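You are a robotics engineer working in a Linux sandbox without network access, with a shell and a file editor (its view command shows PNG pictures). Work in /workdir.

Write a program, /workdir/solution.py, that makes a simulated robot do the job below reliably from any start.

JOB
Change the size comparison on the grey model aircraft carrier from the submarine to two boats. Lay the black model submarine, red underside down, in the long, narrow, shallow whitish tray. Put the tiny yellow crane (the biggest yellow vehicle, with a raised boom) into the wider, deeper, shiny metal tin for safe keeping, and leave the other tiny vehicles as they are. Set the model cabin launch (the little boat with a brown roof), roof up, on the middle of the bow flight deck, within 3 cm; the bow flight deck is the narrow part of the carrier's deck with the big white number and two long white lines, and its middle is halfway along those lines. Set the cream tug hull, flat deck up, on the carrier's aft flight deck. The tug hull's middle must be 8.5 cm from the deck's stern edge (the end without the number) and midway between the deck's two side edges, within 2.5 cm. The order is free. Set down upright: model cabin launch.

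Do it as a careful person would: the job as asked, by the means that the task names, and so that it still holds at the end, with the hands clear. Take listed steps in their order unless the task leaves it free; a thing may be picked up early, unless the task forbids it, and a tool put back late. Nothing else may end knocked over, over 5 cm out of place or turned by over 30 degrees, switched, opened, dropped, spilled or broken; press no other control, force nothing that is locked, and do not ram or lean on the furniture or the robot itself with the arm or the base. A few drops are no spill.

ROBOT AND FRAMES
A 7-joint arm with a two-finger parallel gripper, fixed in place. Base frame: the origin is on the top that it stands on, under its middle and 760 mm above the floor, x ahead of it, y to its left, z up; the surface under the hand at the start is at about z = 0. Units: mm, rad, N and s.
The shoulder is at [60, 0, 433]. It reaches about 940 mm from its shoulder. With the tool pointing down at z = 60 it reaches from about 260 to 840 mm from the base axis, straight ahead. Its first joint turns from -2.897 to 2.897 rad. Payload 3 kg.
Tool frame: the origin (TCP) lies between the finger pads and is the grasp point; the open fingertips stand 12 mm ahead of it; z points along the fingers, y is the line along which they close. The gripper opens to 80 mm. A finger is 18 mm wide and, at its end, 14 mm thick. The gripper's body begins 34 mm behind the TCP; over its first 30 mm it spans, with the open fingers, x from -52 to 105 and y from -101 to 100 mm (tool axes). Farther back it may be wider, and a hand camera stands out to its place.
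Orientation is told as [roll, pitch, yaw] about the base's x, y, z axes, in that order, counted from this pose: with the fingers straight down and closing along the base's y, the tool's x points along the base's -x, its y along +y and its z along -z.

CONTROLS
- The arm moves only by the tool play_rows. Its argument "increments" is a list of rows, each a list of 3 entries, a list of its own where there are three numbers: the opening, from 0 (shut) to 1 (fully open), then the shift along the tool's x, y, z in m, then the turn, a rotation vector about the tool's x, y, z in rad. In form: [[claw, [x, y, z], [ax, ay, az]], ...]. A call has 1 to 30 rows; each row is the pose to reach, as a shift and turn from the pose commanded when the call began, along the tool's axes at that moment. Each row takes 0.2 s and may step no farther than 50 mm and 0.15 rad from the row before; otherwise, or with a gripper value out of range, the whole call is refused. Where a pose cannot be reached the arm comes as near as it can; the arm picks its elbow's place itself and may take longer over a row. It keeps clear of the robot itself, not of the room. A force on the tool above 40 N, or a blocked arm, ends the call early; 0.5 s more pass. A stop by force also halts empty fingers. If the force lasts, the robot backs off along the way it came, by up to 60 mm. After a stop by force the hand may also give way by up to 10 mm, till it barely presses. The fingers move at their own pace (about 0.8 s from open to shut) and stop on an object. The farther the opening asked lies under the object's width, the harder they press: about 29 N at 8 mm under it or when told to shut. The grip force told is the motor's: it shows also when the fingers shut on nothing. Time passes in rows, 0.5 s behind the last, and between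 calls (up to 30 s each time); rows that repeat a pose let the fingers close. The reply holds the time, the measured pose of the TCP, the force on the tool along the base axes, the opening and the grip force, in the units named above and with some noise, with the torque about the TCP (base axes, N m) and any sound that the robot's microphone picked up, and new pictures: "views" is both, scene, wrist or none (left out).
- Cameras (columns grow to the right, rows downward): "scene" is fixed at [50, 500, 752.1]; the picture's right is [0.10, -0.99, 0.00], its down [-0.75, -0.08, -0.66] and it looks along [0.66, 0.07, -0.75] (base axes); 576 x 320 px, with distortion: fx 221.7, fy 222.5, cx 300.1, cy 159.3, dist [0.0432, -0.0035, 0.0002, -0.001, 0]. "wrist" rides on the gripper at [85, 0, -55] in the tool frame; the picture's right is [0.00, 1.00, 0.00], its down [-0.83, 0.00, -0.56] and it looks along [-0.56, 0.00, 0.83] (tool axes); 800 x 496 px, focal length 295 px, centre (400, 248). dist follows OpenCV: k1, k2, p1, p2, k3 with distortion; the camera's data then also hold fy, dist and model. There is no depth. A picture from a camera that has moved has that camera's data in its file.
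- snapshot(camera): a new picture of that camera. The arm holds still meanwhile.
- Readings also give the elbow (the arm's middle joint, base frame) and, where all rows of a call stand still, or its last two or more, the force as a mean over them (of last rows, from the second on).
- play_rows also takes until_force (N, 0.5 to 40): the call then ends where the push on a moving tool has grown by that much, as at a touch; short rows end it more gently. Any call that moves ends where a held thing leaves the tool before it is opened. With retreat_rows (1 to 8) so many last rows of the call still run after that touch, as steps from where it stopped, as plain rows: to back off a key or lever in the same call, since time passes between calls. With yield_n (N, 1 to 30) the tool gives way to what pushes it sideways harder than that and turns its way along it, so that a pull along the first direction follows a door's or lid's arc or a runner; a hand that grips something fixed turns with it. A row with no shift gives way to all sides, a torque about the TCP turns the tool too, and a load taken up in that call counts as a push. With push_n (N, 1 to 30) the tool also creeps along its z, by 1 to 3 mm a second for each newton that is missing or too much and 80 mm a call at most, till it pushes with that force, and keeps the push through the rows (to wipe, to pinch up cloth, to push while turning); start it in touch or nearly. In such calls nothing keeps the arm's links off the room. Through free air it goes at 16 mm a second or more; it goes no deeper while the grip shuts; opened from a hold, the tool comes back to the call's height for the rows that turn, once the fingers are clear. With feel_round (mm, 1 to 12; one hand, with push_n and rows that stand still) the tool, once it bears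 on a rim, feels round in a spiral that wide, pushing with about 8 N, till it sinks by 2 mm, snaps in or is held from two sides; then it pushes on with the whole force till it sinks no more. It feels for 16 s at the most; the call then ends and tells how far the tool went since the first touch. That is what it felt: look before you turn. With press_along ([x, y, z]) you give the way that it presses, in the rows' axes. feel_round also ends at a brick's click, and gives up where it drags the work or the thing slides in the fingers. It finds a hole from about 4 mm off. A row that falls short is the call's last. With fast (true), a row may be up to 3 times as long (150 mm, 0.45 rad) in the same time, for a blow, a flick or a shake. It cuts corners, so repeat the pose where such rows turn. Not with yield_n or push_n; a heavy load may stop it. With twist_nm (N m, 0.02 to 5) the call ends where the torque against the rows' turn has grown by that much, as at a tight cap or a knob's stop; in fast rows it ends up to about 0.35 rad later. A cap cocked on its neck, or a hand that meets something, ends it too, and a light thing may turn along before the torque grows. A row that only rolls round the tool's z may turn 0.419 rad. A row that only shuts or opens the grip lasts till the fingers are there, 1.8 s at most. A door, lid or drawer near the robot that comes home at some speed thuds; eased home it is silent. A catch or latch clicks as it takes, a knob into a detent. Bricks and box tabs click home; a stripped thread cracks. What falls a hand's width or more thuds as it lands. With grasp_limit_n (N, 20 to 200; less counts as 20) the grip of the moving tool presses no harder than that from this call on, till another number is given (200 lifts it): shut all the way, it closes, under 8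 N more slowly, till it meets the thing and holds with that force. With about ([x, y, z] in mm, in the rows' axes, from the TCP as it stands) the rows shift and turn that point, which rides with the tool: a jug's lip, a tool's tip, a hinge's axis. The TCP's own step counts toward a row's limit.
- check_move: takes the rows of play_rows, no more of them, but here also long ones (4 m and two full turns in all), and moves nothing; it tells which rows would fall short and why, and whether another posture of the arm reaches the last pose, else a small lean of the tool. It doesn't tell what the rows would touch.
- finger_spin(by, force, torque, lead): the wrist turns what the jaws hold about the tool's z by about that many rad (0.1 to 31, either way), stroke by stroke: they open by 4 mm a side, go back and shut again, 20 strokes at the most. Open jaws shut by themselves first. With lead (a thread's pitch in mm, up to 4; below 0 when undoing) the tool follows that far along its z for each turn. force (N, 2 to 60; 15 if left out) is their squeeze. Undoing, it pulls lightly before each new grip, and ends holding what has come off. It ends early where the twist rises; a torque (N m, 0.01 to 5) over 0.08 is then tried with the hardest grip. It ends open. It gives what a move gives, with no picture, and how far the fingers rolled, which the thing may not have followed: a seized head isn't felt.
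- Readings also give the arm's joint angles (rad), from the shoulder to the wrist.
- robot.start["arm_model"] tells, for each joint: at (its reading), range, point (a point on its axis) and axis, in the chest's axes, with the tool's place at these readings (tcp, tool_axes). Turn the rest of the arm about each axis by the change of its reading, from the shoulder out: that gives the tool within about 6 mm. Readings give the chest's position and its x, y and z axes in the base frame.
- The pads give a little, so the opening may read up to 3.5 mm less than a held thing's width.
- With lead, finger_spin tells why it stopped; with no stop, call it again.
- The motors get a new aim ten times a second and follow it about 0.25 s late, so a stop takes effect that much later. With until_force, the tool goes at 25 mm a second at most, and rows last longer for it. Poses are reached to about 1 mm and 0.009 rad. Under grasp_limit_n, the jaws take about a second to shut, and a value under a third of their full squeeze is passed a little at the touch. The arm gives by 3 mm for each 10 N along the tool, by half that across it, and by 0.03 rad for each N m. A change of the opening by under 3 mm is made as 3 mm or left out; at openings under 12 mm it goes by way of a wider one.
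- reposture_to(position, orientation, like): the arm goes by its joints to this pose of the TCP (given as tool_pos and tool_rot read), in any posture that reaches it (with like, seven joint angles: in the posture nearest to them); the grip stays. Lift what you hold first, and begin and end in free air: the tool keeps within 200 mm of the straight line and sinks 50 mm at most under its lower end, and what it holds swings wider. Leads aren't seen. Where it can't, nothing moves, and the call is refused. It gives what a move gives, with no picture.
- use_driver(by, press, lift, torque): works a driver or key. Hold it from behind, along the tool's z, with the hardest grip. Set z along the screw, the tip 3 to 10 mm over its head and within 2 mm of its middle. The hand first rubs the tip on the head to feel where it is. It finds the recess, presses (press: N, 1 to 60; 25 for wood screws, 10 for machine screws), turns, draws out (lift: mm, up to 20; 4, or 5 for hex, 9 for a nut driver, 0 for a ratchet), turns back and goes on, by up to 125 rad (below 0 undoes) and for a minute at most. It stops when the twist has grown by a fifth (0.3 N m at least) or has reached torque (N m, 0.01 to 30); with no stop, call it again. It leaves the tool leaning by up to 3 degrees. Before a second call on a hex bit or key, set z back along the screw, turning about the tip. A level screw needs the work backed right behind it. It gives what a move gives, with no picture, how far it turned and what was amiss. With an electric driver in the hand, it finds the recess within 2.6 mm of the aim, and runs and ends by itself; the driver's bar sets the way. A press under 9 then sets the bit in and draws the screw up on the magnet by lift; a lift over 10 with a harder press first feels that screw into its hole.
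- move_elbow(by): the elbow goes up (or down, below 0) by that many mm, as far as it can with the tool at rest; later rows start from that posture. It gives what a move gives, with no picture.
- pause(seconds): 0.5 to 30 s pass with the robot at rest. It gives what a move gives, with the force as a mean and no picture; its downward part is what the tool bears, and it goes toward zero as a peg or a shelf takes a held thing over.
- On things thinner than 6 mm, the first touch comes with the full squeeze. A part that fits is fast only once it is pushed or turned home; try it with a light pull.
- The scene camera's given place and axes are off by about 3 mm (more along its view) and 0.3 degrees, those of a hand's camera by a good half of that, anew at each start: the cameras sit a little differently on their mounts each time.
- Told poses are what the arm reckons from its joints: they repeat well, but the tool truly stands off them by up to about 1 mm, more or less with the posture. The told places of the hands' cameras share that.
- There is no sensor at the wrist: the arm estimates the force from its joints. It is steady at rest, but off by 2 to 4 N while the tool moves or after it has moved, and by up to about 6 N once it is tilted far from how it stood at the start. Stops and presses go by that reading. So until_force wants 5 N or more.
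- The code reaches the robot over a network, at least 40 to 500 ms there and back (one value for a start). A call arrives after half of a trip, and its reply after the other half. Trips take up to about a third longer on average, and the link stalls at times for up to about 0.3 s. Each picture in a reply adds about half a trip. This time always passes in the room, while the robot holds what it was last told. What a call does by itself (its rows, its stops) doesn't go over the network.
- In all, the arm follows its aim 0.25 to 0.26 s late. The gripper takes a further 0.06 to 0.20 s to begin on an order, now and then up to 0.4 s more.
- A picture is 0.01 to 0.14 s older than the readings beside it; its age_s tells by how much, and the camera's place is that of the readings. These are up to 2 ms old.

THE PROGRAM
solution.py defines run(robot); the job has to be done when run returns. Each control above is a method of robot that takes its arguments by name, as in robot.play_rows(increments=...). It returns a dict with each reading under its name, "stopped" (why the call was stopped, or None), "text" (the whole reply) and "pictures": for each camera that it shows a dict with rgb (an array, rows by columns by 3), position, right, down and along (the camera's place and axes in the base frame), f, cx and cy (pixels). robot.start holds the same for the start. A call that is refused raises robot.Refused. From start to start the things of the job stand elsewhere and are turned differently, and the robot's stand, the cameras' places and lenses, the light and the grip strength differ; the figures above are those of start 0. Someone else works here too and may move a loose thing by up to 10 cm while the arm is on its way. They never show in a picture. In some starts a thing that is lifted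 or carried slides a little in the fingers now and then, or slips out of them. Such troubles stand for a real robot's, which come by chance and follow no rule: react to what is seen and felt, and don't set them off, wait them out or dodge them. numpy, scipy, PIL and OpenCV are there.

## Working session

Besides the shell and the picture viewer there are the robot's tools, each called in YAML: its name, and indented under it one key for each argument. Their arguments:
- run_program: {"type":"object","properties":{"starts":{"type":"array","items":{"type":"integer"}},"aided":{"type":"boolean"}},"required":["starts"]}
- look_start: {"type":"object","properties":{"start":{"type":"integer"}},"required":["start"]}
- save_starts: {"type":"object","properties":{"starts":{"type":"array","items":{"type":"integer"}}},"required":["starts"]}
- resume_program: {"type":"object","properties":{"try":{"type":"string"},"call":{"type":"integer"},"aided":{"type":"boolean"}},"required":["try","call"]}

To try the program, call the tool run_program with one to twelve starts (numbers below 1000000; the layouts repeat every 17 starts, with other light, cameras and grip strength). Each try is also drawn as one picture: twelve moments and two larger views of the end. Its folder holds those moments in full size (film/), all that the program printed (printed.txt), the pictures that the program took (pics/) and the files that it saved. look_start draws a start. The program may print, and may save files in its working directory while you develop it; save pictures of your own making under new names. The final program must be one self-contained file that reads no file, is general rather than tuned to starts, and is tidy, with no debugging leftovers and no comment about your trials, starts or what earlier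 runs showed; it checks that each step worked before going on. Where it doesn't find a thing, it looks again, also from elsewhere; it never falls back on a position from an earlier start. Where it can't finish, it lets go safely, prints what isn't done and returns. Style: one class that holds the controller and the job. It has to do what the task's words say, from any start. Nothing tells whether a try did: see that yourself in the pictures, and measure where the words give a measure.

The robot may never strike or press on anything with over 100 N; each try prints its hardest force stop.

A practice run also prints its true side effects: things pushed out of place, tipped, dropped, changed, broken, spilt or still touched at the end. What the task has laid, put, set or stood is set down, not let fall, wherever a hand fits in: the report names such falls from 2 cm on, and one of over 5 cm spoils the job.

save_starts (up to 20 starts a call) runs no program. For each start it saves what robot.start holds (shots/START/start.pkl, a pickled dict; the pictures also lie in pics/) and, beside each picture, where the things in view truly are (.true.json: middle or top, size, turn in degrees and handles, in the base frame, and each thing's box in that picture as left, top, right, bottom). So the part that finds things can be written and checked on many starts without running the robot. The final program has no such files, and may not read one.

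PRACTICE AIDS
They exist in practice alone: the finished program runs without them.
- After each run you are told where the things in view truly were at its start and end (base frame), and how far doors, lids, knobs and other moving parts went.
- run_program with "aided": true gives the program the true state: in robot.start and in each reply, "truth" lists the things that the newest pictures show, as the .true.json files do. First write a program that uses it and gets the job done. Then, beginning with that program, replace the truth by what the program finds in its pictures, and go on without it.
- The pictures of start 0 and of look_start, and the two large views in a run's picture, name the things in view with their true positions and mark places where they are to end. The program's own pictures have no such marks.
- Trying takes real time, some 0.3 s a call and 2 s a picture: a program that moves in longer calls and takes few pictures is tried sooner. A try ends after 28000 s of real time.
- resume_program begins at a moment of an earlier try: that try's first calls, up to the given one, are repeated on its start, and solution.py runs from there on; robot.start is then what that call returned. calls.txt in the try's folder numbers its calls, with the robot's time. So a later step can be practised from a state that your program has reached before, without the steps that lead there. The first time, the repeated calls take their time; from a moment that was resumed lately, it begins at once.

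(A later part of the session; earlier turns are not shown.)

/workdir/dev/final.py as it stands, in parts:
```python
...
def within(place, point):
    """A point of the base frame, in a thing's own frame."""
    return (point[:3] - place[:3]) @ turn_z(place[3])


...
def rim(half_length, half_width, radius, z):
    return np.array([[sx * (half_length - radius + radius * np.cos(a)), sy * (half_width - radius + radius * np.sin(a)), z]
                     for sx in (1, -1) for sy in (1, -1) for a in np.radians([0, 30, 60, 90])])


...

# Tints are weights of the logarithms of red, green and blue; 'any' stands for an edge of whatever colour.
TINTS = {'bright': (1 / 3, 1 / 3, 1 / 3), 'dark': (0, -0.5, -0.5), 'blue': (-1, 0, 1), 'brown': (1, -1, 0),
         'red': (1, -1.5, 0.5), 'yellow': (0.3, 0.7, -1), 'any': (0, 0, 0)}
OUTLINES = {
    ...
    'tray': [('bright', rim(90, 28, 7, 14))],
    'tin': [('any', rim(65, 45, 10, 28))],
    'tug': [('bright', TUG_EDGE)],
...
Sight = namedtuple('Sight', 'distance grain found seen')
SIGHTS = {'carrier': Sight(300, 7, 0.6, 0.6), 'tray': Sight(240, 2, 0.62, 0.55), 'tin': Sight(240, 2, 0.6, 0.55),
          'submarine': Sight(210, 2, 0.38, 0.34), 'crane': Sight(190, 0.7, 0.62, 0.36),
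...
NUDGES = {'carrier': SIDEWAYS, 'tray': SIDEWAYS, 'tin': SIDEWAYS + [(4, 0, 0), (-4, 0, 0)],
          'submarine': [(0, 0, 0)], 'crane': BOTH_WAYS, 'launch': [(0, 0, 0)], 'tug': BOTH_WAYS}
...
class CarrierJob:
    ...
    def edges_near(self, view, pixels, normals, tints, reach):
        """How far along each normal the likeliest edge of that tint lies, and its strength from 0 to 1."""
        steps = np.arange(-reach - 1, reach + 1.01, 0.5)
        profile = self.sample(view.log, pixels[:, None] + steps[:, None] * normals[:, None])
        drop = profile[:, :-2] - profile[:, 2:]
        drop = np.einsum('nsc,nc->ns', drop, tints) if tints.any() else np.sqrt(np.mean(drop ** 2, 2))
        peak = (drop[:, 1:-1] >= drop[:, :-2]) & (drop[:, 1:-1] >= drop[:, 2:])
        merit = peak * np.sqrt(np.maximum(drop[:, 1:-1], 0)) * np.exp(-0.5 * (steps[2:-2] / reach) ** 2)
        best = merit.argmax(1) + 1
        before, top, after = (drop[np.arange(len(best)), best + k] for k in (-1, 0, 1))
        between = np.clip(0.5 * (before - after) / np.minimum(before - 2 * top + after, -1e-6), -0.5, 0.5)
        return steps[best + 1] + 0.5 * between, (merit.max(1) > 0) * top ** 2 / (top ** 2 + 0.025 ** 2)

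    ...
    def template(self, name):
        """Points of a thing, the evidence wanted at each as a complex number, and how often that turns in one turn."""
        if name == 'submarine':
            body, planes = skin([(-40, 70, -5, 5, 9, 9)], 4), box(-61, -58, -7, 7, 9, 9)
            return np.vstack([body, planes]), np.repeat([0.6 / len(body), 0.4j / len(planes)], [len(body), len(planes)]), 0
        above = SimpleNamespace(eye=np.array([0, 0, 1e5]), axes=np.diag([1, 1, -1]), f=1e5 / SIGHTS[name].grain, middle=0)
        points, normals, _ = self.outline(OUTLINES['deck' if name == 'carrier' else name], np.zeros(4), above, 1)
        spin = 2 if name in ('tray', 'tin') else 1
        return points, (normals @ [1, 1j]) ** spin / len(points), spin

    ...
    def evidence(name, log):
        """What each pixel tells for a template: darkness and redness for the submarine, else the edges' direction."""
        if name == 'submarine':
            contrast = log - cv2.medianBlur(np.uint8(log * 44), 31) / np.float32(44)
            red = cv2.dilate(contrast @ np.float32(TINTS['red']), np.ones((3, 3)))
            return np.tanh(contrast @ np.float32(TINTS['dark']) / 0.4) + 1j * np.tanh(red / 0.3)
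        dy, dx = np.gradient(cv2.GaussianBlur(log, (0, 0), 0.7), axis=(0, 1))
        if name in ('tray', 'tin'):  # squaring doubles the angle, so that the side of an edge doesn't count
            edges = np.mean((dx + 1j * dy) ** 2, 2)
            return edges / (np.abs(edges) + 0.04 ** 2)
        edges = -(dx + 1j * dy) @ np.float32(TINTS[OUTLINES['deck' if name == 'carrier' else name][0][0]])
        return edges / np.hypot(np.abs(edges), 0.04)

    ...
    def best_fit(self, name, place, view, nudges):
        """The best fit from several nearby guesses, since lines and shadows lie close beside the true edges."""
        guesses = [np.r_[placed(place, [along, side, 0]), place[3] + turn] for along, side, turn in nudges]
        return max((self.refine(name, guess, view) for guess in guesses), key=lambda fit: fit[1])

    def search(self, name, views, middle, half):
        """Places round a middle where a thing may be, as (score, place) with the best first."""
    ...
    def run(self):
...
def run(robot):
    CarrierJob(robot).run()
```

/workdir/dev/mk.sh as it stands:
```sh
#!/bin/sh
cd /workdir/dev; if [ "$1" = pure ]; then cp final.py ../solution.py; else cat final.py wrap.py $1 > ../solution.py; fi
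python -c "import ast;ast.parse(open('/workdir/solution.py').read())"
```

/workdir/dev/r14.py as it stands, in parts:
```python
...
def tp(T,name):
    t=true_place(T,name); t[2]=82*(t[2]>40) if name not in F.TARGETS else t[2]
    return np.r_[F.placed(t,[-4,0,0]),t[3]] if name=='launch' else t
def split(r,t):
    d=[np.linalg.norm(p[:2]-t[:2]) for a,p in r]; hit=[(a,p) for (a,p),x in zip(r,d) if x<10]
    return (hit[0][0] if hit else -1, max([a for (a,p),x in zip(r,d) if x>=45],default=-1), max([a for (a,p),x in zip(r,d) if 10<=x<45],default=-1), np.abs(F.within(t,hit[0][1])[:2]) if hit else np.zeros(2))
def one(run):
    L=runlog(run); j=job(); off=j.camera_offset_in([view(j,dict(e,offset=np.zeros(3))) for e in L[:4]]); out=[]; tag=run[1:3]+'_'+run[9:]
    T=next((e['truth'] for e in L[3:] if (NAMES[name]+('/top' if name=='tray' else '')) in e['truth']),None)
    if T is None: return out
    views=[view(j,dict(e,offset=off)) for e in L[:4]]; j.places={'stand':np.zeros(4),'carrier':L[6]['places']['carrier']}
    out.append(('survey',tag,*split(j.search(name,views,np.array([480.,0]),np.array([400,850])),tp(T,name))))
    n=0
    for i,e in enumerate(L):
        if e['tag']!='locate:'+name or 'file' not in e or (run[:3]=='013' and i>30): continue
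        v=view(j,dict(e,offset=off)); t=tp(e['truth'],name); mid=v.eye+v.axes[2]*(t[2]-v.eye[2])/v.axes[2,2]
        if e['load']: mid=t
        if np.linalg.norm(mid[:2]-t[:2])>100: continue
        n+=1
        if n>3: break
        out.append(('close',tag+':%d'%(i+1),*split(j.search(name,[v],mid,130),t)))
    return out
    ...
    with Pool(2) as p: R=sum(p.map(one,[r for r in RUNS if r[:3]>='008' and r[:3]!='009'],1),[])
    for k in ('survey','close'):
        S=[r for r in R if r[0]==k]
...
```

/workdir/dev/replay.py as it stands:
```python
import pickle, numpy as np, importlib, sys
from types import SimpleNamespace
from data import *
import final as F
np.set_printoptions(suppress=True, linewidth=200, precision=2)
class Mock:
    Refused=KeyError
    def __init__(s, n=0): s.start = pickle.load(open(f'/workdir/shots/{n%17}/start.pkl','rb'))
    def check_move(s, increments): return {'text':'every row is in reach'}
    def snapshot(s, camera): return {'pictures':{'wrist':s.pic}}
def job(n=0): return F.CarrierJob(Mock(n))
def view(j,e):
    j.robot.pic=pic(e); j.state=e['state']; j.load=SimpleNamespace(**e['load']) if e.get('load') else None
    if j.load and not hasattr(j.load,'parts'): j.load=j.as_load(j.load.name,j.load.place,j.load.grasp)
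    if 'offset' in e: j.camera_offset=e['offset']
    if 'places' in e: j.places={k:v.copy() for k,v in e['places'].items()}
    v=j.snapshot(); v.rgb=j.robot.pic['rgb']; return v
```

```bash
cd /workdir/runs; for d in 015_*; do echo == $d; grep NEG $d/say.txt | cut -c8-150; done
```

```text
== 015_start1
NEG order tray [3, 13, 495, 596, 662]
NEG #6 tray [815. 138.   0.   2.] [(0.51, [758.39, 77.87, 0.0, 0.01])]
NEG #7 tray [ 566. -382.    0.    2.] [(0.51, [561.45, -386.3, 0.0, 1.58])]
NEG order tin [1, 882, 524, 860, 836]
NEG #8 tin [ 529. -417.    0.    0.] [(0.55, [538.9, -409.47, 0.0, 1.58])]
NEG #9 tin [790. 116.   0.   2.] [(0.62, [798.26, 117.84, 0.0, 1.58])]
NEG order launch [2, 522, 266, 337, 307, 478, 558, 564, 455, 577]
NEG #10 launch [ 542. -267.    0.    2.] [(0.57, [598.92, -409.78, 0.0, 0.01])]
NEG #11 launch [ 180. -101.    0.    1.] [(0.54, [166.91, -169.4, 0.0, 1.61])]
NEG order tug [1, 106, 243, 125, 115, 316, 325, 274, 330, 299]
NEG #12 tug [256. 549.   0.   2.] [(0.54, [258.17, 549.94, 0.0, 8.04])]
NEG #13 tug [223. 792.   0.   5.] [(0.59, [224.95, 799.34, 0.0, 4.79])]
NEG order crane [0, 0, 85, 84, 130, 129, 55, 55, 55, 54]
NEG #14 crane [626. 424.  82.   4.] [(0.02, [626.44, 424.61, 82.0, 4.57])]
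NEG #15 crane [605. 209.  82.  -1.] [(0.38, [604.37, 211.65, 82.0, 1.79])]
NEG order submarine [2, 13, 554, 558]
NEG #16 submarine [ 174. -166.    0.    8.] [(0.11, [178.4, -186.69, 0.0, 4.83])]
== 015_start37
NEG order tray [0, 14, 632, 712, 717]
NEG #6 tray [ 562. -285.    0.    2.] [(0.53, [560.03, -286.3, 0.0, 1.57])]
NEG #7 tray [ 477. -391.    0.   -0.] [(0.51, [493.06, -355.38, 0.0, -0.0])]
NEG order tin [1, 575, 867, 844, 824]
NEG #8 tin [789. 208.   0.   2.] [(0.63, [797.73, 216.88, 0.0, 1.57])]
NEG #9 tin [ 525. -323.    0.    3.] [(0.51, [536.53, -309.97, 0.0, 1.57])]
NEG order launch [5, 663, 686, 822, 816, 406, 498, 508, 413, 522]
NEG #10 launch [ 495. -168.    0.    1.] [(0.53, [592.2, -310.19, 0.0, -0.03])]
NEG #11 launch [ 512. -335.    0.    0.] [(0.36, [465.17, -305.55, 0.0, 1.78])]
NEG order tug [2, 178, 855, 1048, 189, 248, 260, 256, 201, 235]
NEG #12 tug [257. 658.   0.   2.] [(0.56, [262.89, 652.21, 0.0, 8.08])]
NEG #13 tug [ 573. -162.    0.    5.] [(0.52, [570.68, -254.06, 0.0, 1.58])]
NEG order crane [1, 1, 85, 130, 129, 121, 121]
NEG #14 crane [629. 523.  82.   4.] [(-0.02, [626.71, 524.73, 82.0, 4.71])]
NEG #15 crane [605. 309.  82.  -1.] [(0.38, [603.91, 311.06, 82.0, 1.79])]
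NEG order submarine [1, 493, 518, 560]
NEG #16 submarine [ 544. -223.    0.    5.] [(0.25, [539.47, -232.75, 0.0, 5.12])]
NEG #17 submarine [ 478. -234.    0.    4.] [(0.05, [535.46, -335.46, 0.0, 2.88])]
== 015_start52
NEG order tray [9, 594, 668, 662, 665]
NEG #6 tray [ 565. -380.    0.    2.] [(0.5, [561.72, -385.14, 0.0, 1.57])]
NEG #7 tray [275. 829.   0.   2.] [(0.51, [282.19, 840.38, 0.0, 1.57])]
NEG order tin [4, 536, 880, 859, 504]
NEG #8 tin [793. 102.   0.   2.] [(0.63, [799.01, 117.71, 0.0, 1.57])]
NEG #9 tin [ 527. -415.    0.   -0.] [(0.53, [538.94, -408.16, 0.0, 1.57])]
NEG order launch [8, 522, 499, 626, 671, 561, 567, 389, 567, 581]
NEG #10 launch [ 541. -266.    0.    2.] [(0.53, [544.11, -259.05, 0.0, 1.65])]
NEG #11 launch [773. 485.   0.   0.] [(0.26, [835.6, 404.1, 0.0, 1.57])]
NEG order tug [6, 245, 102, 123, 262, 304, 328, 486, 287, 341]
NEG #12 tug [226. 796.   0.   5.] [(0.55, [344.43, 815.19, 0.0, 5.11])]
NEG #13 tug [259. 552.   0.   2.] [(0.55, [258.22, 552.33, 0.0, 1.76])]
NEG order crane [3, 3, 89, 88, 127, 128, 56, 55, 55]
NEG #14 crane [629. 427.  82.  -2.] [(0.01, [626.15, 426.3, 82.0, 4.64])]
NEG #15 crane [606. 211.  82.  -1.] [(0.45, [604.63, 211.6, 82.0, -1.42])]
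NEG order submarine [2, 545, 500]
NEG #16 submarine [ 176. -153.    0.    5.] [(0.04, [178.67, -163.43, 0.0, 4.75])]
NEG #17 submarine [ 547. -331.    0.    5.] [(0.2, [545.32, -329.35, 0.0, 5.02])]
== 015_start59
NEG order tray [5, 12, 493, 669, 655]
NEG #6 tray [ 744. -408.    0.    1.] [(0.5, [749.34, -411.47, 0.0, 0.78])]
NEG #7 tray [842. 453.   0.   1.] [(0.48, [855.42, 453.22, 0.0, 0.79])]
NEG order tin [2, 546, 542, 550, 492]
NEG #8 tin [ 710. -403.    0.    1.] [(0.58, [719.08, -410.85, 0.0, 0.78])]
NEG #9 tin [ 538. -386.    0.    2.] [(0.53, [667.89, -411.54, 0.0, 2.36])]
NEG order launch [5, 734, 321, 141, 276, 286, 310, 551, 271, 290]
NEG #10 launch [515. 711.   0.   1.] [(0.33, [555.22, 737.47, 0.0, 0.79])]
NEG #11 launch [901. -85.  82.   2.] [(0.37, [851.71, -27.65, 82.0, 0.77])]
NEG order tug [3, 153, 130, 200, 137, 410, 362, 469, 334, 624]
NEG #12 tug [645. 275.   0.   1.] [(0.55, [644.15, 276.14, 0.0, 0.97])]
NEG #13 tug [685. 332.   0.   7.] [(0.51, [644.35, 276.12, 0.0, 7.25])]
NEG order crane [56, 2, 2, 56, 83, 54, 130]
NEG #14 crane [814. -76.  82.   3.] [(0.06, [814.84, -74.28, 82.0, 0.67])]
NEG #15 crane [ 647. -210.   82.    1.] [(0.42, [647.11, -209.26, 82.0, 4.12])]
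NEG order submarine [3]
```

```bash
cd /workdir/dev; python - <<'E'
s=open('r14.py').read()
s=s.replace("        if e['tag']!='locate:'+name or","""        if e['tag']=='neg:'+name and 'file' in e:
            v=view(j,dict(e,offset=off)); mid=v.eye-v.axes[2]*v.eye[2]/v.axes[2,2]; r=split(j.search(name,[v],mid,130),tp(T,name)); out.append(('neg',tag+':%d'%(i+1),1,*r[1:]))
        if name in('tin','tray') and e['tag'] in('bring_over:'+name,'locate:'+{'tin':'crane','tray':'submarine'}[name]) and 'file' in e and run[:3]!='013':
            v=view(j,dict(e,offset=off)); t=tp(e['truth'],name)
            if np.linalg.norm(v.eye[:2]-t[:2])<130:
                p,sc=j.best_fit(name,t+[1,-1,0,0],v,F.NUDGES[name]); neg=[j.best_fit(name,t+[*d,0,0],v,F.NUDGES[name]) for d in ((40,0),(0,-40))]
                out.append(('track',tag+':%d'%(i+1),sc,max(a*(np.linalg.norm(q[:2]-t[:2])>20) for q,a in neg),-1,np.abs(F.within(t,p)[:2])))
        if e['tag']!='locate:'+name or""").replace("if n>3: break","if n>3: continue").replace("for k in ('survey','close'):","for k in sorted({r[0] for r in R}):").replace("L[6]['places']['carrier']","L[5]['places']['carrier']")
open('r14.py','w').write(s)
E
export OMP_NUM_THREADS=1; python r14.py tin;  python r14.py tin "F.OUTLINES['tin']=[('dark',F.rim(64,44,9,28))]"
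```

```text
close 51 median 0.73 err [1.02 0.9 ] [3.15 2.41] low ['14_51:40 0.63', '14_51:18 0.64', '12_46:18 0.66', '10_13:14 0.66']
   neg ['14_59:36 0.56', '13_43:24 0.55', '11_46:20 0.55', '11_43:19 0.54'] margin ['12_45:23 0.11', '14_51:40 0.12', '12_46:18 0.15', '13_43:30 0.15']
neg 8 median 1.00 err [0. 0.] [0. 0.] low ['15_1:8 1.00', '15_1:9 1.00', '15_37:8 1.00', '15_37:9 1.00']
   neg ['15_37:8 0.63', '15_52:8 0.63', '15_1:9 0.62', '15_59:8 0.58'] margin ['15_37:8 0.37', '15_52:8 0.37', '15_1:9 0.38', '15_59:8 0.42']
survey 41 median 0.78 err [1.19 1.43] [3.8  4.24] low ['14_59 0.70', '14_51 0.71', '15_59 0.72', '10_1 0.72']
   neg ['14_52 0.58', '15_37 0.58', '15_52 0.58', '11_37 0.58'] margin ['14_59 0.14', '10_1 0.16', '15_59 0.16', '11_45 0.16']
track 85 median 0.66 err [0.88 0.95] [3.02 4.82] low ['14_53:19 0.51', '14_52:35 0.52', '14_51:39 0.52', '11_46:30 0.53']
   neg ['14_54:18 0.53', '14_55:18 0.52', '14_58:18 0.51', '11_36:18 0.50'] margin ['14_53:19 0.14', '14_54:18 0.15', '11_37:19 0.15', '14_55:18 0.17']
close 51 median 0.78 err [0.86 0.73] [2.28 2.26] low ['10_13:14 0.66', '12_13:22 0.66', '12_46:18 0.67', '13_48:24 0.68']
   neg ['11_46:20 0.51', '11_46:25 0.50', '11_43:19 0.49', '13_43:24 0.49'] margin ['12_13:22 0.14', '12_45:23 0.14', '12_46:18 0.15', '14_52:58 0.21']
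neg 8 median 1.00 err [0. 0.] [0. 0.] low ['15_1:8 1.00', '15_1:9 1.00', '15_37:8 1.00', '15_37:9 1.00']
   neg ['15_1:9 0.52', '15_37:8 0.52', '15_52:8 0.51', '15_59:9 0.46'] margin ['15_1:9 0.48', '15_37:8 0.48', '15_52:8 0.49', '15_59:9 0.54']
survey 41 median 0.74 err [1.51 1.06] [3.76 3.45] low ['08_8 0.61', '14_59 0.62', '15_59 0.62', '15_1 0.64']
   neg ['13_39 0.64', '10_5 0.60', '14_56 0.60', '13_35 0.57'] margin ['14_59 0.09', '15_59 0.09', '08_8 0.11', '15_1 0.12']
track 85 median 0.69 err [0.89 0.6 ] [2.55 1.49] low ['14_51:39 0.51', '08_8:73 0.52', '14_51:23 0.54', '10_13:35 0.55']
   neg ['11_37:18 0.58', '12_41:32 0.56', '11_41:19 0.56', '14_58:18 0.54'] margin ['14_54:19 0.19', '14_58:18 0.20', '12_41:32 0.21', '14_54:18 0.23']
```

```bash
cd /workdir/dev; export OMP_NUM_THREADS=1; cp final.py /tmp/final_keep.py; python - <<'E'
s=open('final.py').read()
s=s.replace("spin = 2 if name in ('tray', 'tin') else 1","spin = 2 if name == 'tray' else 1").replace("if name in ('tray', 'tin'):  # squaring","if name == 'tray':  # squaring")
open('final.py','w').write(s)
E
python r14.py tin "F.OUTLINES['tin']=[('dark',F.rim(64,44,9,28))]" | cut -c1-200; python r14.py tin "F.TINTS['grey']=(-1,-.5,.5);F.OUTLINES['tin']=[('grey',F.rim(64.3,44.3,9,28))]" | cut -c1-200
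```

```text
close 51 median 0.64 err [0.93 2.  ] [9.62 9.61] low ['08_8:23 -1.00', '10_15:14 -1.00', '10_5:14 -1.00', '11_46:20 -1.00']
   neg ['14_51:40 0.48', '13_39:28 0.48', '14_52:36 0.47', '11_45:15 0.47'] margin ['08_8:23 -1.66', '14_59:14 -1.65', '14_59:36 -1.65', '10_15:14 -1.64']
neg 8 median 1.00 err [0. 0.] [0. 0.] low ['15_1:8 1.00', '15_1:9 1.00', '15_37:8 1.00', '15_37:9 1.00']
   neg ['15_1:9 0.53', '15_37:8 0.52', '15_59:9 0.50', '15_1:8 0.47'] margin ['15_1:9 0.47', '15_37:8 0.48', '15_59:9 0.50', '15_1:8 0.53']
survey 41 median -1.00 err [0.55 0.31] [3.77 7.43] low ['08_0 -1.00', '08_8 -1.00', '10_1 -1.00', '10_13 -1.00']
   neg ['12_13 0.58', '14_56 0.57', '14_58 0.56', '15_1 0.56'] margin ['14_54 -1.66', '11_37 -1.62', '10_30 -1.62', '13_50 -1.60']
track 85 median 0.69 err [0.89 0.6 ] [2.55 1.49] low ['14_51:39 0.51', '08_8:73 0.52', '14_51:23 0.54', '10_13:35 0.55']
   neg ['11_37:18 0.58', '12_41:32 0.56', '11_41:19 0.56', '14_58:18 0.54'] margin ['14_54:19 0.19', '14_58:18 0.20', '12_41:32 0.21', '14_54:18 0.23']
close 51 median 0.68 err [1.17 2.3 ] [2.98 9.86] low ['10_15:14 0.50', '12_45:23 0.51', '13_39:22 0.58', '13_39:28 0.58']
   neg ['11_43:19 0.54', '13_39:28 0.48', '11_45:15 0.48', '12_45:19 0.47'] margin ['10_15:14 -0.13', '12_45:23 -0.05', '13_50:28 -0.02', '13_39:28 -0.02']
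neg 8 median 1.00 err [0. 0.] [0. 0.] low ['15_1:8 1.00', '15_1:9 1.00', '15_37:8 1.00', '15_37:9 1.00']
   neg ['15_37:8 0.53', '15_1:9 0.52', '15_59:9 0.50', '15_1:8 0.49'] margin ['15_37:8 0.47', '15_1:9 0.48', '15_59:9 0.50', '15_1:8 0.51']
survey 41 median 0.59 err [1.17 0.96] [9.57 6.22] low ['08_0 -1.00', '08_8 -1.00', '10_1 -1.00', '10_30 -1.00']
   neg ['12_13 0.58', '13_35 0.55', '10_1 0.55', '08_8 0.55'] margin ['10_30 -1.66', '15_37 -1.65', '11_37 -1.64', '11_36 -1.58']
track 85 median 0.67 err [1.02 0.62] [2.83 2.46] low ['08_8:28 0.52', '10_6:44 0.52', '10_13:19 0.53', '11_46:30 0.54']
   neg ['14_58:18 0.55', '14_55:18 0.53', '11_41:19 0.52', '12_41:32 0.50'] margin ['14_55:18 0.19', '11_41:19 0.20', '12_41:32 0.21', '14_54:35 0.22']
```

```bash
cd /workdir/dev; cp /tmp/final_keep.py final.py; python - <<'E'
s=open('final.py').read()
def rep(a,b):
    global s
    assert s.count(a)==1,(s.count(a),a)
    s=s.replace(a,b)
rep("'tin': [('any', rim(65, 45, 10, 28))],","'tin': [('dark', rim(64, 44, 9, 28))],")
rep("; 'any' stands for an edge of whatever colour.",".")
rep(", 'any': (0, 0, 0)}","}")
rep("""        drop = profile[:, :-2] - profile[:, 2:]
        drop = np.einsum('nsc,nc->ns', drop, tints) if tints.any() else np.sqrt(np.mean(drop ** 2, 2))
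""","""        drop = np.einsum('nsc,nc->ns', profile[:, :-2] - profile[:, 2:], tints)
""")
rep("'tray': Sight(240, 2, 0.62, 0.55), 'tin': Sight(240, 2, 0.6, 0.55)","'tray': Sight(240, 2, 0.6, 0.55), 'tin': Sight(240, 2, 0.59, 0.55)")
open('final.py','w').write(s)
E
./mk.sh
```

```text
(no output)
```

run_program:
  starts: [60,61,62,63,64,65,66,67]
  aided: true

```text
start 60: the program ran to its end; ended at 307 s after 140 calls; force stops 0; side effects: none; picture: runs/016_start60/film.png
truly, at the start (base frame, mm): model submarine middle [619.0, 265.0, 99.0], turned -87.0 degrees; weighing tray top [265.0, 287.0, 1.0], turned -90.0 degrees; tiny crash crane middle [623.0, 438.0, 92.0], turned -90.0 degrees; offcut tin middle [376.0, 374.0, 14.0], turned -63.0 degrees; model cabin launch middle [456.0, 505.0, 16.0], turned -90.0 degrees; bow flight deck top [652.0, 630.0, 82.0], turned -90.0 degrees; tug hull middle [384.0, 697.0, 10.0], turned -85.0 degrees; aft flight deck top [638.0, 265.0, 82.0], turned -90.0 degrees; booklet cover middle [464.0, 180.0, 3.0], turned to -0.0 degrees (shut 0.0, open 180.0); plain light sprue rod middle [529.0, 190.0, 4.0], turned -90.0 degrees; stubby thick light offcut middle [490.0, 212.0, 5.0], turned -90.0 degrees; light runner with three pins middle [518.0, 205.0, 5.0], turned -90.0 degrees; thin dark sprue rod middle [497.0, 214.0, 4.0], turned -87.0 degrees; long light runner with a short branch middle [508.0, 230.0, 5.0], turned -90.0 degrees; thin dark sprue rod middle [492.0, 235.0, 4.0], turned -90.0 degrees; long light runner with a long branch middle [497.0, 236.0, 5.0], turned -90.0 degrees
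truly, at the end (base frame, mm): model submarine middle [264.0, 287.0, 21.0], turned -90.0 degrees; weighing tray top [265.0, 287.0, 1.0], turned -90.0 degrees; offcut tin middle [376.0, 374.0, 14.0], turned -63.0 degrees; model cabin launch middle [655.0, 629.0, 98.0], turned 50.0 degrees; bow flight deck top [652.0, 630.0, 82.0], turned -90.0 degrees; tug hull middle [638.0, 262.0, 92.0], turned -89.0 degrees; aft flight deck top [638.0, 265.0, 82.0], turned -90.0 degrees; thick dark runner with an end pin middle [531.0, 238.0, 5.0], turned -90.0 degrees; short dark pinned offcut middle [537.0, 275.0, 4.0], turned -90.0 degrees; dark T-shaped runner middle [521.0, 255.0, 5.0], turned -90.0 degrees; very thin light sprue rod middle [514.0, 243.0, 4.0], turned -90.0 degrees; plain light sprue rod middle [529.0, 190.0, 4.0], turned -90.0 degrees; light runner with three pins middle [518.0, 205.0, 5.0], turned -90.0 degrees; long light runner with a short branch middle [508.0, 230.0, 5.0], turned -90.0 degrees; short light pinned offcut middle [500.0, 250.0, 4.0], turned -90.0 degrees; long light runner with a long branch middle [497.0, 236.0, 5.0], turned -90.0 degrees
truly, parts that move: booklet cover turns from 0 (shut) to 180 (open) degrees: -0 at the start, -0 to -0 on the way, -0 at the end; dial turns from 0 (shut) to 355 (open) degrees: 0 at the start, 0 to 0 on the way, 0 at the end; turntable platter turns from 0 (shut) to 360 (open) degrees: -0 at the start, -0 to -0 on the way, -0 at the end; kitchen scale tare button slides from 0 (shut) to 2 (open) mm: -0 at the start, -0 to -0 on the way, -0 at the end
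Done: submarine in the tray, crane in the tin, launch on the bow deck, tug hull on the aft deck.

start 61: the program ran to its end; ended at 201 s after 108 calls; force stops 0; side effects: none; picture: runs/016_start61/film.png
truly, at the start (base frame, mm): model submarine middle [619.0, 265.0, 99.0], turned -87.0 degrees; weighing tray top [317.0, 205.0, 1.0], turned 83.0 degrees; tiny crash crane middle [623.0, 438.0, 92.0], turned -90.0 degrees; offcut tin middle [253.0, 411.0, 14.0], turned 100.0 degrees; model cabin launch middle [216.0, 546.0, 16.0], turned -90.0 degrees; bow flight deck top [652.0, 630.0, 82.0], turned -90.0 degrees; tug hull middle [331.0, 642.0, 10.0], turned -85.0 degrees; aft flight deck top [638.0, 265.0, 82.0], turned -90.0 degrees; tiny folded-wing radar plane middle [505.0, 453.0, 12.0], turned -90.0 degrees; tiny narrow delta jet middle [497.0, 486.0, 9.0], turned -90.0 degrees; tiny short-winged fighter middle [498.0, 524.0, 8.0], turned -90.0 degrees; aircraft sprue middle [524.0, 506.0, 18.0], turned -90.0 degrees; tiny wide-winged bomber middle [548.0, 470.0, 28.0], turned -90.0 degrees; dark runner with a side branch middle [512.0, 505.0, 2.0], turned -90.0 degrees; tiny wide delta jet middle [500.0, 560.0, 8.0], turned -90.0 degrees; plain dark runner middle [523.0, 499.0, 5.0], turned -90.0 degrees
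truly, at the end (base frame, mm): model submarine middle [317.0, 206.0, 21.0], turned -96.0 degrees; weighing tray top [316.0, 205.0, 1.0], turned 83.0 degrees; offcut tin middle [253.0, 411.0, 14.0], turned 100.0 degrees; model cabin launch middle [654.0, 631.0, 98.0], turned 50.0 degrees; tug hull middle [637.0, 264.0, 92.0], turned -90.0 degrees; aft flight deck top [638.0, 265.0, 82.0], turned -90.0 degrees; thick dark runner with an end pin middle [531.0, 238.0, 5.0], turned -90.0 degrees; short dark pinned offcut middle [537.0, 275.0, 4.0], turned -90.0 degrees; dark T-shaped runner middle [521.0, 255.0, 5.0], turned -90.0 degrees; very thin light sprue rod middle [514.0, 244.0, 4.0], turned -90.0 degrees; plain light sprue rod middle [529.0, 191.0, 4.0], turned -90.0 degrees; light runner with three pins middle [518.0, 205.0, 5.0], turned -90.0 degrees; long light runner with a short branch middle [508.0, 230.0, 5.0], turned -90.0 degrees; short light pinned offcut middle [500.0, 250.0, 4.0], turned -90.0 degrees; long light runner with a long branch middle [497.0, 236.0, 5.0], turned -90.0 degrees; short thin dark sprue rod middle [498.0, 277.0, 4.0], turned -90.0 degrees
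truly, parts that move: dial turns from 0 (shut) to 355 (open) degrees: 0 at the start, 0 to 0 on the way, 0 at the end; booklet cover turns from 0 (shut) to 180 (open) degrees: -0 at the start, -0 to -0 on the way, -0 at the end; turntable platter turns from 0 (shut) to 360 (open) degrees: -0 at the start, -0 to -0 on the way, -0 at the end; kitchen scale tare button slides from 0 (shut) to 2 (open) mm: -0 at the start, -0 to -0 on the way, -0 at the end
Done: submarine in the tray, crane in the tin, launch on the bow deck, tug hull on the aft deck.

start 62: the program ran to its end; ended at 250 s after 118 calls; force stops 0; side effects: none; picture: runs/016_start62/film.png
truly, at the start (base frame, mm): model submarine middle [619.0, 215.0, 99.0], turned -87.0 degrees; weighing tray top [326.0, 235.0, 1.0], turned 90.0 degrees; tiny crash crane middle [623.0, 388.0, 92.0], turned -90.0 degrees; offcut tin middle [389.0, 461.0, 14.0], turned -12.0 degrees; model cabin launch middle [429.0, 291.0, 16.0], turned -90.0 degrees; bow flight deck top [652.0, 580.0, 82.0], turned -90.0 degrees; tug hull middle [427.0, 704.0, 10.0], turned -85.0 degrees; aft flight deck top [638.0, 215.0, 82.0], turned -90.0 degrees; frigate hull middle [180.0, 640.0, 9.0], turned -93.0 degrees; tiny jet middle [190.0, 222.0, 4.0], turned -90.0 degrees; spare runner middle [190.0, 220.0, 2.0], turned -90.0 degrees; destroyer hull middle [250.0, 650.0, 9.0], turned -78.0 degrees; weighing tray middle [326.0, 235.0, 7.0], turned 90.0 degrees
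truly, at the end (base frame, mm): model submarine middle [326.0, 235.0, 21.0], turned -90.0 degrees; weighing tray top [326.0, 235.0, 1.0], turned 90.0 degrees; tiny crash crane middle [390.0, 463.0, 14.0], turned -37.0 degrees; offcut tin middle [389.0, 461.0, 14.0], turned -12.0 degrees; tug hull middle [639.0, 213.0, 92.0], turned -90.0 degrees; aft flight deck top [638.0, 215.0, 82.0], turned -90.0 degrees; thick dark runner with an end pin middle [531.0, 188.0, 5.0], turned -90.0 degrees; short dark pinned offcut middle [537.0, 225.0, 4.0], turned -90.0 degrees; dark T-shaped runner middle [521.0, 205.0, 5.0], turned -90.0 degrees; very thin light sprue rod middle [514.0, 194.0, 4.0], turned -90.0 degrees; plain light sprue rod middle [529.0, 141.0, 4.0], turned -90.0 degrees; light runner with three pins middle [518.0, 155.0, 5.0], turned -90.0 degrees; long light runner with a short branch middle [508.0, 180.0, 5.0], turned -90.0 degrees; short light pinned offcut middle [500.0, 200.0, 4.0], turned -90.0 degrees; long light runner with a long branch middle [497.0, 186.0, 5.0], turned -90.0 degrees; short thin dark sprue rod middle [498.0, 227.0, 4.0], turned -90.0 degrees
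truly, parts that move: dial turns from 0 (shut) to 355 (open) degrees: 0 at the start, 0 to 0 on the way, 0 at the end; booklet cover turns from 0 (shut) to 180 (open) degrees: -0 at the start, -0 to -0 on the way, -0 at the end; kitchen scale tare button slides from 0 (shut) to 2 (open) mm: -0 at the start, -0 to -0 on the way, -0 at the end
Done: submarine in the tray, crane in the tin, launch on the bow deck, tug hull on the aft deck.

start 63: the program ran to its end; ended at 235 s after 111 calls; force stops 0; side effects: none; picture: runs/016_start63/film.png
truly, at the start (base frame, mm): model submarine middle [619.0, 215.0, 99.0], turned -87.0 degrees; weighing tray top [310.0, 150.0, 1.0], turned -90.0 degrees; tiny crash crane middle [623.0, 388.0, 92.0], turned -90.0 degrees; offcut tin middle [387.0, 528.0, 14.0], turned -8.0 degrees; model cabin launch middle [215.0, 434.0, 16.0], turned -90.0 degrees; bow flight deck top [652.0, 580.0, 82.0], turned -90.0 degrees; tug hull middle [366.0, 684.0, 10.0], turned -85.0 degrees; aft flight deck top [638.0, 215.0, 82.0], turned -90.0 degrees; tiny folded-wing radar plane middle [505.0, 403.0, 12.0], turned -90.0 degrees; tiny narrow delta jet middle [497.0, 436.0, 9.0], turned -90.0 degrees; sprue stub middle [508.0, 365.0, 2.0], turned -90.0 degrees; tiny wide-winged bomber middle [548.0, 420.0, 28.0], turned -90.0 degrees; sprue stub middle [501.0, 324.0, 2.0], turned -90.0 degrees; aircraft sprue middle [524.0, 456.0, 18.0], turned -90.0 degrees; tiny short-winged fighter middle [498.0, 474.0, 8.0], turned -90.0 degrees; dark runner with a side branch middle [512.0, 455.0, 2.0], turned -90.0 degrees
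truly, at the end (base frame, mm): model submarine middle [310.0, 149.0, 21.0], turned -90.0 degrees; weighing tray top [310.0, 150.0, 1.0], turned -90.0 degrees; tiny crash crane middle [387.0, 529.0, 14.0], turned -33.0 degrees; offcut tin middle [387.0, 528.0, 14.0], turned -8.0 degrees; tug hull middle [638.0, 214.0, 92.0], turned -90.0 degrees; aft flight deck top [638.0, 215.0, 82.0], turned -90.0 degrees; short dark pinned offcut middle [537.0, 225.0, 4.0], turned -90.0 degrees; thick dark runner with an end pin middle [531.0, 188.0, 5.0], turned -90.0 degrees; dark T-shaped runner middle [521.0, 205.0, 5.0], turned -90.0 degrees; very thin light sprue rod middle [514.0, 194.0, 4.0], turned -90.0 degrees; plain light sprue rod middle [529.0, 141.0, 4.0], turned -90.0 degrees; light runner with three pins middle [518.0, 155.0, 5.0], turned -90.0 degrees; long light runner with a short branch middle [508.0, 180.0, 5.0], turned -90.0 degrees; short light pinned offcut middle [500.0, 200.0, 4.0], turned -90.0 degrees; long light runner with a long branch middle [497.0, 186.0, 5.0], turned -90.0 degrees; short thin dark sprue rod middle [498.0, 227.0, 4.0], turned -90.0 degrees
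truly, parts that move: dial turns from 0 (shut) to 355 (open) degrees: 0 at the start, 0 to 0 on the way, 0 at the end; booklet cover turns from 0 (shut) to 180 (open) degrees: -0 at the start, -0 to -0 on the way, -0 at the end; turntable platter turns from 0 (shut) to 360 (open) degrees: -0 at the start, -0 to -0 on the way, -0 at the end; kitchen scale tare button slides from 0 (shut) to 2 (open) mm: -0 at the start, -0 to -0 on the way, -0 at the end
Done: submarine in the tray, crane in the tin, launch on the bow deck, tug hull on the aft deck.

start 64: the program ran to its end; ended at 225 s after 121 calls; force stops 0; side effects: none; picture: runs/016_start64/film.png
truly, at the start (base frame, mm): model submarine middle [555.0, -321.0, 99.0], turned -132.0 degrees; weighing tray top [328.0, -99.0, 1.0], turned 49.0 degrees; tiny crash crane middle [680.0, -201.0, 92.0], turned -135.0 degrees; offcut tin middle [486.0, 96.0, 14.0], turned -31.0 degrees; model cabin launch middle [482.0, -81.0, 16.0], turned -135.0 degrees; bow flight deck top [836.0, -86.0, 82.0], turned -135.0 degrees; tug hull middle [730.0, 159.0, 10.0], turned -130.0 degrees; aft flight deck top [568.0, -334.0, 82.0], turned -135.0 degrees; sprue corner middle [502.0, -201.0, 2.0], turned -135.0 degrees; short thin dark sprue rod middle [477.0, -227.0, 4.0], turned -135.0 degrees; sprue stub middle [548.0, -161.0, 2.0], turned -135.0 degrees; short dark pinned offcut middle [503.0, -256.0, 4.0], turned -135.0 degrees; dark T-shaped runner middle [478.0, -258.0, 5.0], turned -135.0 degrees; short light pinned offcut middle [460.0, -247.0, 4.0], turned -135.0 degrees; sprue stub middle [560.0, -167.0, 2.0], turned -135.0 degrees; long light runner with a long branch middle [448.0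, -255.0, 5.0], turned -135.0 degrees
truly, at the end (base frame, mm): model submarine middle [328.0, -99.0, 21.0], turned -131.0 degrees; weighing tray top [328.0, -99.0, 1.0], turned 49.0 degrees; tiny crash crane middle [487.0, 97.0, 14.0], turned -137.0 degrees; offcut tin middle [486.0, 96.0, 14.0], turned -31.0 degrees; model cabin launch middle [832.0, -91.0, 98.0], turned -135.0 degrees; bow flight deck top [836.0, -86.0, 82.0], turned -135.0 degrees; tug hull middle [568.0, -336.0, 92.0], turned -135.0 degrees; aft flight deck top [568.0, -334.0, 82.0], turned -135.0 degrees; short dark pinned offcut middle [503.0, -256.0, 4.0], turned -135.0 degrees; thick dark runner with an end pin middle [473.0, -278.0, 5.0], turned -135.0 degrees; dark T-shaped runner middle [478.0, -258.0, 5.0], turned -135.0 degrees; very thin light sprue rod middle [465.0, -262.0, 4.0], turned -135.0 degrees; long light runner with a short branch middle [451.0, -267.0, 5.0], turned -135.0 degrees; light runner with three pins middle [441.0, -292.0, 5.0], turned -135.0 degrees; plain light sprue rod middle [438.0, -310.0, 4.0], turned -135.0 degrees; short light pinned offcut middle [460.0, -247.0, 4.0], turned -135.0 degrees
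truly, parts that move: kitchen scale tare button slides from 0 (shut) to 2 (open) mm: -0 at the start, -0 to -0 on the way, -0 at the end; booklet cover turns from 0 (shut) to 180 (open) degrees: -0 at the start, -0 to -0 on the way, -0 at the end
crane: it does not show where it was
Done: submarine in the tray, crane in the tin, launch on the bow deck, tug hull on the aft deck.

start 65: the program ran to its end; ended at 256 s after 126 calls; force stops 0; side effects: none; picture: runs/016_start65/film.png
truly, at the start (base frame, mm): model submarine middle [619.0, 215.0, 99.0], turned -87.0 degrees; weighing tray top [301.0, 212.0, 1.0], turned 61.0 degrees; tiny crash crane middle [623.0, 388.0, 92.0], turned -90.0 degrees; offcut tin middle [248.0, 403.0, 14.0], turned 11.0 degrees; model cabin launch middle [441.0, 495.0, 16.0], turned -90.0 degrees; bow flight deck top [652.0, 580.0, 82.0], turned -90.0 degrees; tug hull middle [447.0, 625.0, 10.0], turned -85.0 degrees; aft flight deck top [638.0, 215.0, 82.0], turned -90.0 degrees; tiny tow tractor middle [622.0, 444.0, 87.0], turned -90.0 degrees; tiny tow tractor middle [639.0, 438.0, 87.0], turned -90.0 degrees; tiny fire truck middle [626.0, 472.0, 89.0], turned -90.0 degrees; tiny wide-winged bomber middle [548.0, 420.0, 28.0], turned -90.0 degrees; tiny folded-wing radar plane middle [505.0, 403.0, 12.0], turned -90.0 degrees; model aircraft carrier middle [636.0, 404.0, 96.0], turned -90.0 degrees; sprue stub middle [628.0, 482.0, 88.0], turned -90.0 degrees; ship nameplate middle [566.0, 407.0, 26.0], turned -90.0 degrees
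truly, at the end (base frame, mm): model submarine middle [311.0, 206.0, 21.0], turned -119.0 degrees; weighing tray top [301.0, 212.0, 1.0], turned 61.0 degrees; offcut tin middle [248.0, 403.0, 14.0], turned 11.0 degrees; tug hull middle [638.0, 215.0, 92.0], turned -89.0 degrees; aft flight deck top [638.0, 215.0, 82.0], turned -90.0 degrees; short dark pinned offcut middle [537.0, 225.0, 4.0], turned -90.0 degrees; thick dark runner with an end pin middle [531.0, 188.0, 5.0], turned -90.0 degrees; dark T-shaped runner middle [521.0, 205.0, 5.0], turned -90.0 degrees; very thin light sprue rod middle [514.0, 194.0, 4.0], turned -90.0 degrees; long light runner with a short branch middle [508.0, 180.0, 5.0], turned -90.0 degrees; light runner with three pins middle [518.0, 155.0, 5.0], turned -90.0 degrees; plain light sprue rod middle [529.0, 141.0, 4.0], turned -90.0 degrees; short light pinned offcut middle [500.0, 200.0, 4.0], turned -90.0 degrees; long light runner with a long branch middle [497.0, 186.0, 5.0], turned -90.0 degrees; short thin dark sprue rod middle [498.0, 227.0, 4.0], turned -90.0 degrees; thin dark sprue rod middle [492.0, 185.0, 4.0], turned -90.0 degrees
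truly, parts that move: dial turns from 0 (shut) to 355 (open) degrees: 0 at the start, 0 to 0 on the way, 0 at the end; booklet cover turns from 0 (shut) to 180 (open) degrees: -0 at the start, -0 to -0 on the way, -0 at the end; kitchen scale tare button slides from 0 (shut) to 2 (open) mm: -0 at the start, -0 to -0 on the way, -0 at the end
submarine: it does not show where it was
Done: submarine in the tray, crane in the tin, launch on the bow deck, tug hull on the aft deck.

start 66: the program ran to its end; ended at 244 s after 109 calls; force stops 0; side effects: none; picture: runs/016_start66/film.png
truly, at the start (base frame, mm): model submarine middle [619.0, 215.0, 99.0], turned -87.0 degrees; weighing tray top [272.0, 226.0, 1.0], turned 94.0 degrees; tiny crash crane middle [623.0, 388.0, 92.0], turned -90.0 degrees; offcut tin middle [306.0, 446.0, 14.0], turned 174.0 degrees; model cabin launch middle [215.0, 326.0, 16.0], turned -90.0 degrees; bow flight deck top [652.0, 580.0, 82.0], turned -90.0 degrees; tug hull middle [377.0, 697.0, 10.0], turned -85.0 degrees; aft flight deck top [638.0, 215.0, 82.0], turned -90.0 degrees; weighing tray middle [272.0, 226.0, 7.0], turned 94.0 degrees; tiny jet middle [190.0, 222.0, 4.0], turned -90.0 degrees; spare runner middle [190.0, 220.0, 2.0], turned -90.0 degrees; tiny narrow delta jet middle [497.0, 436.0, 9.0], turned -90.0 degrees; tiny folded-wing radar plane middle [505.0, 403.0, 12.0], turned -90.0 degrees; tiny short-winged fighter middle [498.0, 474.0, 8.0], turned -90.0 degrees; destroyer hull middle [250.0, 650.0, 9.0], turned -78.0 degrees; aircraft sprue middle [524.0, 456.0, 18.0], turned -90.0 degrees
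truly, at the end (base frame, mm): model submarine middle [271.0, 226.0, 21.0], turned -86.0 degrees; weighing tray top [271.0, 226.0, 1.0], turned 94.0 degrees; tiny crash crane middle [305.0, 446.0, 14.0], turned -31.0 degrees; offcut tin middle [306.0, 446.0, 14.0], turned 174.0 degrees; tug hull middle [636.0, 215.0, 92.0], turned -89.0 degrees; aft flight deck top [638.0, 215.0, 82.0], turned -90.0 degrees; short dark pinned offcut middle [537.0, 225.0, 4.0], turned -90.0 degrees; thick dark runner with an end pin middle [531.0, 188.0, 5.0], turned -90.0 degrees; dark T-shaped runner middle [521.0, 205.0, 5.0], turned -90.0 degrees; very thin light sprue rod middle [514.0, 193.0, 4.0], turned -90.0 degrees; long light runner with a short branch middle [508.0, 180.0, 5.0], turned -90.0 degrees; light runner with three pins middle [518.0, 155.0, 5.0], turned -90.0 degrees; plain light sprue rod middle [529.0, 140.0, 4.0], turned -90.0 degrees; short light pinned offcut middle [500.0, 200.0, 4.0], turned -90.0 degrees; long light runner with a long branch middle [497.0, 186.0, 5.0], turned -90.0 degrees; short thin dark sprue rod middle [498.0, 227.0, 4.0], turned -90.0 degrees
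truly, parts that move: dial turns from 0 (shut) to 355 (open) degrees: 0 at the start, 0 to 0 on the way, 0 at the end; booklet cover turns from 0 (shut) to 180 (open) degrees: -0 at the start, -0 to -0 on the way, -0 at the end; turntable platter turns from 0 (shut) to 360 (open) degrees: -0 at the start, -0 to -0 on the way, -0 at the end; kitchen scale tare button slides from 0 (shut) to 2 (open) mm: -0 at the start, -0 to -0 on the way, -0 at the end
Done: submarine in the tray, crane in the tin, launch on the bow deck, tug hull on the aft deck.

start 67: the program ran to its end; ended at 290 s after 142 calls; force stops 0; side effects: none; picture: runs/016_start67/film.png
truly, at the start (base frame, mm): model submarine middle [619.0, 265.0, 99.0], turned -87.0 degrees; weighing tray top [306.0, 257.0, 1.0], turned -81.0 degrees; tiny crash crane middle [623.0, 438.0, 92.0], turned -90.0 degrees; offcut tin middle [364.0, 475.0, 14.0], turned -169.0 degrees; model cabin launch middle [373.0, 262.0, 16.0], turned -90.0 degrees; bow flight deck top [652.0, 630.0, 82.0], turned -90.0 degrees; tug hull middle [373.0, 752.0, 10.0], turned -85.0 degrees; aft flight deck top [638.0, 265.0, 82.0], turned -90.0 degrees; tiny jet middle [190.0, 272.0, 4.0], turned -90.0 degrees; spare runner middle [190.0, 270.0, 2.0], turned -90.0 degrees; weighing tray middle [306.0, 257.0, 7.0], turned -81.0 degrees
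truly, at the end (base frame, mm): model submarine middle [308.0, 256.0, 21.0], turned -80.0 degrees; weighing tray top [307.0, 257.0, 1.0], turned -80.0 degrees; tiny crash crane middle [363.0, 474.0, 14.0], turned -14.0 degrees; offcut tin middle [364.0, 475.0, 14.0], turned -169.0 degrees; model cabin launch middle [656.0, 628.0, 98.0], turned 50.0 degrees; bow flight deck top [652.0, 630.0, 82.0], turned -90.0 degrees; tug hull middle [639.0, 263.0, 92.0], turned -90.0 degrees; aft flight deck top [638.0, 265.0, 82.0], turned -90.0 degrees; thick dark runner with an end pin middle [530.0, 238.0, 5.0], turned -90.0 degrees; short dark pinned offcut middle [536.0, 275.0, 4.0], turned -90.0 degrees; dark T-shaped runner middle [520.0, 255.0, 5.0], turned -90.0 degrees; very thin light sprue rod middle [514.0, 244.0, 4.0], turned -90.0 degrees; plain light sprue rod middle [529.0, 191.0, 4.0], turned -90.0 degrees; light runner with three pins middle [517.0, 205.0, 5.0], turned -90.0 degrees; long light runner with a short branch middle [507.0, 230.0, 5.0], turned -90.0 degrees; short light pinned offcut middle [500.0, 250.0, 4.0], turned -90.0 degrees
truly, parts that move: dial turns from 0 (shut) to 355 (open) degrees: 0 at the start, 0 to 0 on the way, 0 at the end; booklet cover turns from 0 (shut) to 180 (open) degrees: -0 at the start, -0 to -0 on the way, -0 at the end; kitchen scale tare button slides from 0 (shut) to 2 (open) mm: -0 at the start, -0 to -0 on the way, -0 at the end
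submarine: it does not show where it was
Done: submarine in the tray, crane in the tin, launch on the bow deck, tug hull on the aft deck.
```

```bash
cd /workdir/dev; python summ.py 016 | grep -v 'STOP.*touch' | cut -c1-170 | head -70
```

```text
== 016_start60  306.5
    158.0 plan launch carrier 55 None cpu 0.0
    158.0 plan launch bench 110 (array([ 0. ,  1.6, 15.5, 34. , 60. ]), 3, 0, array([291.8, 520.7,   0. ,   1.2])) cpu 0.2
== 016_start61  200.8
  BAD   79.1 search#14 tin 1 0.68 [257.62 410.51   0.     1.75] err [-1.3 -4.5  0. ] 0° tilt 0 rival ['0.35'] cpu 0.3
== 016_start62  249.6
== 016_start63  235.1
== 016_start64  225.1
  BAD   10.3 search#4 tin 4 0.75 [482.54  91.12   0.     2.61] err [-0.5 -6.   0. ] -179° tilt 0 rival ['0.54', '0.52'] cpu 3.0
  BAD   30.6 search#5 submarine 1 0.24 [902.9   83.98   0.     5.49] err [533.7  12.4 -82. ] -93° tilt 0 rival ['0.21', '0.02'] cpu 3.2
     95.9    TRUTH moved tiny crash crane [680.0, -201.0, 92.0] -135.0 -> [619.0, -260.0, 92.0] -134.0 0
     95.9 track#16 crane False -0.77 d 12.0 err [ 62.4 -44.4   0. ] 175° tilt 0
     95.9 LET_GO RuntimeError('it does not show where it was') None
    116.9    TRUTH moved tiny crash crane [619.0, -260.0, 92.0] -134.0 -> [619.0, -259.0, 98.0] -137.0 5
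    129.8    TRUTH moved tiny crash crane [487.0, 96.0, 20.0] -137.0 -> [487.0, 97.0, 14.0] -137.0 0
== 016_start65  255.8
  BAD   29.6 search#5 submarine 1 0.24 [460.93 558.4    0.     4.3 ] err [351.2 139.9 -82. ] 153° tilt 0 rival ['0.22', '0.09'] cpu 3.2
     47.9    TRUTH moved model submarine [619.0, 215.0, 99.0] -87.0 -> [643.0, 286.0, 97.0] -88.0 50
     47.9    TRUTH moved model submarine [643.0, 286.0, 97.0] -88.0 -> [645.0, 290.0, 97.0] -89.0 50
     47.9 track#8 submarine False 0.00 d 2.5 err [-72.6  26.5   6. ] 2° tilt 50
     47.9 LET_GO RuntimeError('it does not show where it was') None
  BAD   50.5 search#9 submarine 1 0.61 [651.81 289.55  82.     1.59] err [-0.6 -6.8  6. ] 0° tilt 50 rival ['0.40', '0.04'] cpu 3.2
  BAD   55.3 search#10 submarine 1 0.55 [651.88 288.17  82.     1.59] err [-2.  -6.8  6. ] 0° tilt 50 rival ['0.15', '0.03'] cpu 2.8
     55.3    roll -59
  BAD   94.9 search#16 submarine 1 0.69 [300.82 211.79   4.     1.06] err [ 0.  -6.6  6. ] 0° tilt 50 rival ['0.59', '0.14'] cpu 2.3
     94.9    roll -63
     94.9 ROLL_UPRIGHT
    109.0    TRUTH moved model submarine [295.0, 215.0, 18.0] -119.0 -> [311.0, 207.0, 21.0] -119.0 12
    114.9    roll 12
    243.4    roll 12
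== 016_start66  243.0
== 016_start67  290.0
     47.4    TRUTH moved model submarine [619.0, 265.0, 99.0] -87.0 -> [624.0, 327.0, 99.0] -87.0 6
     47.4 track#8 submarine False 0.00 d 2.3 err [-62.2   8.2   1. ] 1° tilt 6
     47.4 LET_GO RuntimeError('it does not show where it was') None
    144.6 plan launch carrier 55 None cpu 2.8
    144.6 plan launch bench 110 (array([ 0. ,  0. ,  2.5, 36. ,  0. ]), 0, 0, array([449.5,  20.5,   0. ,   0.1])) cpu 0.5
    227.8 track#35 carrier False 0.52 d 2.3 err [-0.3 -1.5  0. ] 0° tilt None
('carrier', 'close') min [0.75, 0.82, 0.84] rival [0.21, 0.23]
('carrier', 'survey') min [0.81, 0.87, 0.89] rival [0.24, 0.26]
('carrier', 'track') min [0.61, 0.61, 0.63] rival 
('crane', 'close') min [0.84, 0.89, 0.9] rival [0.46, 0.49]
('crane', 'track') min [0.31, 0.34, 0.35] rival 
('launch', 'close') min [0.78, 0.81, 0.81] rival [0.52, 0.52]
('launch', 'survey') min [0.74, 0.75, 0.75] rival [0.63, 0.63]
('launch', 'track') min [0.6, 0.74, 0.8] rival 
('submarine', 'close') min [0.14, 0.17, 0.18] rival [0.16, 0.16]
('submarine', 'survey') min [0.79, 0.81] rival [0.23, 0.25]
('submarine', 'track') min [0.51, 0.55, 0.55] rival 
('tin', 'close') min [0.72, 0.77, 0.77] rival [0.49, 0.5]
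('tin', 'survey') min [0.69, 0.72, 0.74] rival [0.51, 0.52]
('tin', 'track') min [0.52, 0.57, 0.62] rival 
('tray', 'close') min [0.69, 0.78, 0.79] rival [0.73, 0.75]
('tray', 'survey') min [0.58, 0.66, 0.66] rival [0.63, 0.64]
('tray', 'track') min [0.71, 0.73, 0.76] rival 
('tug', 'close') min [0.71, 0.74, 0.74] rival [0.54, 0.54]
('tug', 'survey') min [0.78, 0.83, 0.85] rival [0.63, 0.66]
('tug', 'track') min [0.44, 0.45, 0.47] rival 
```

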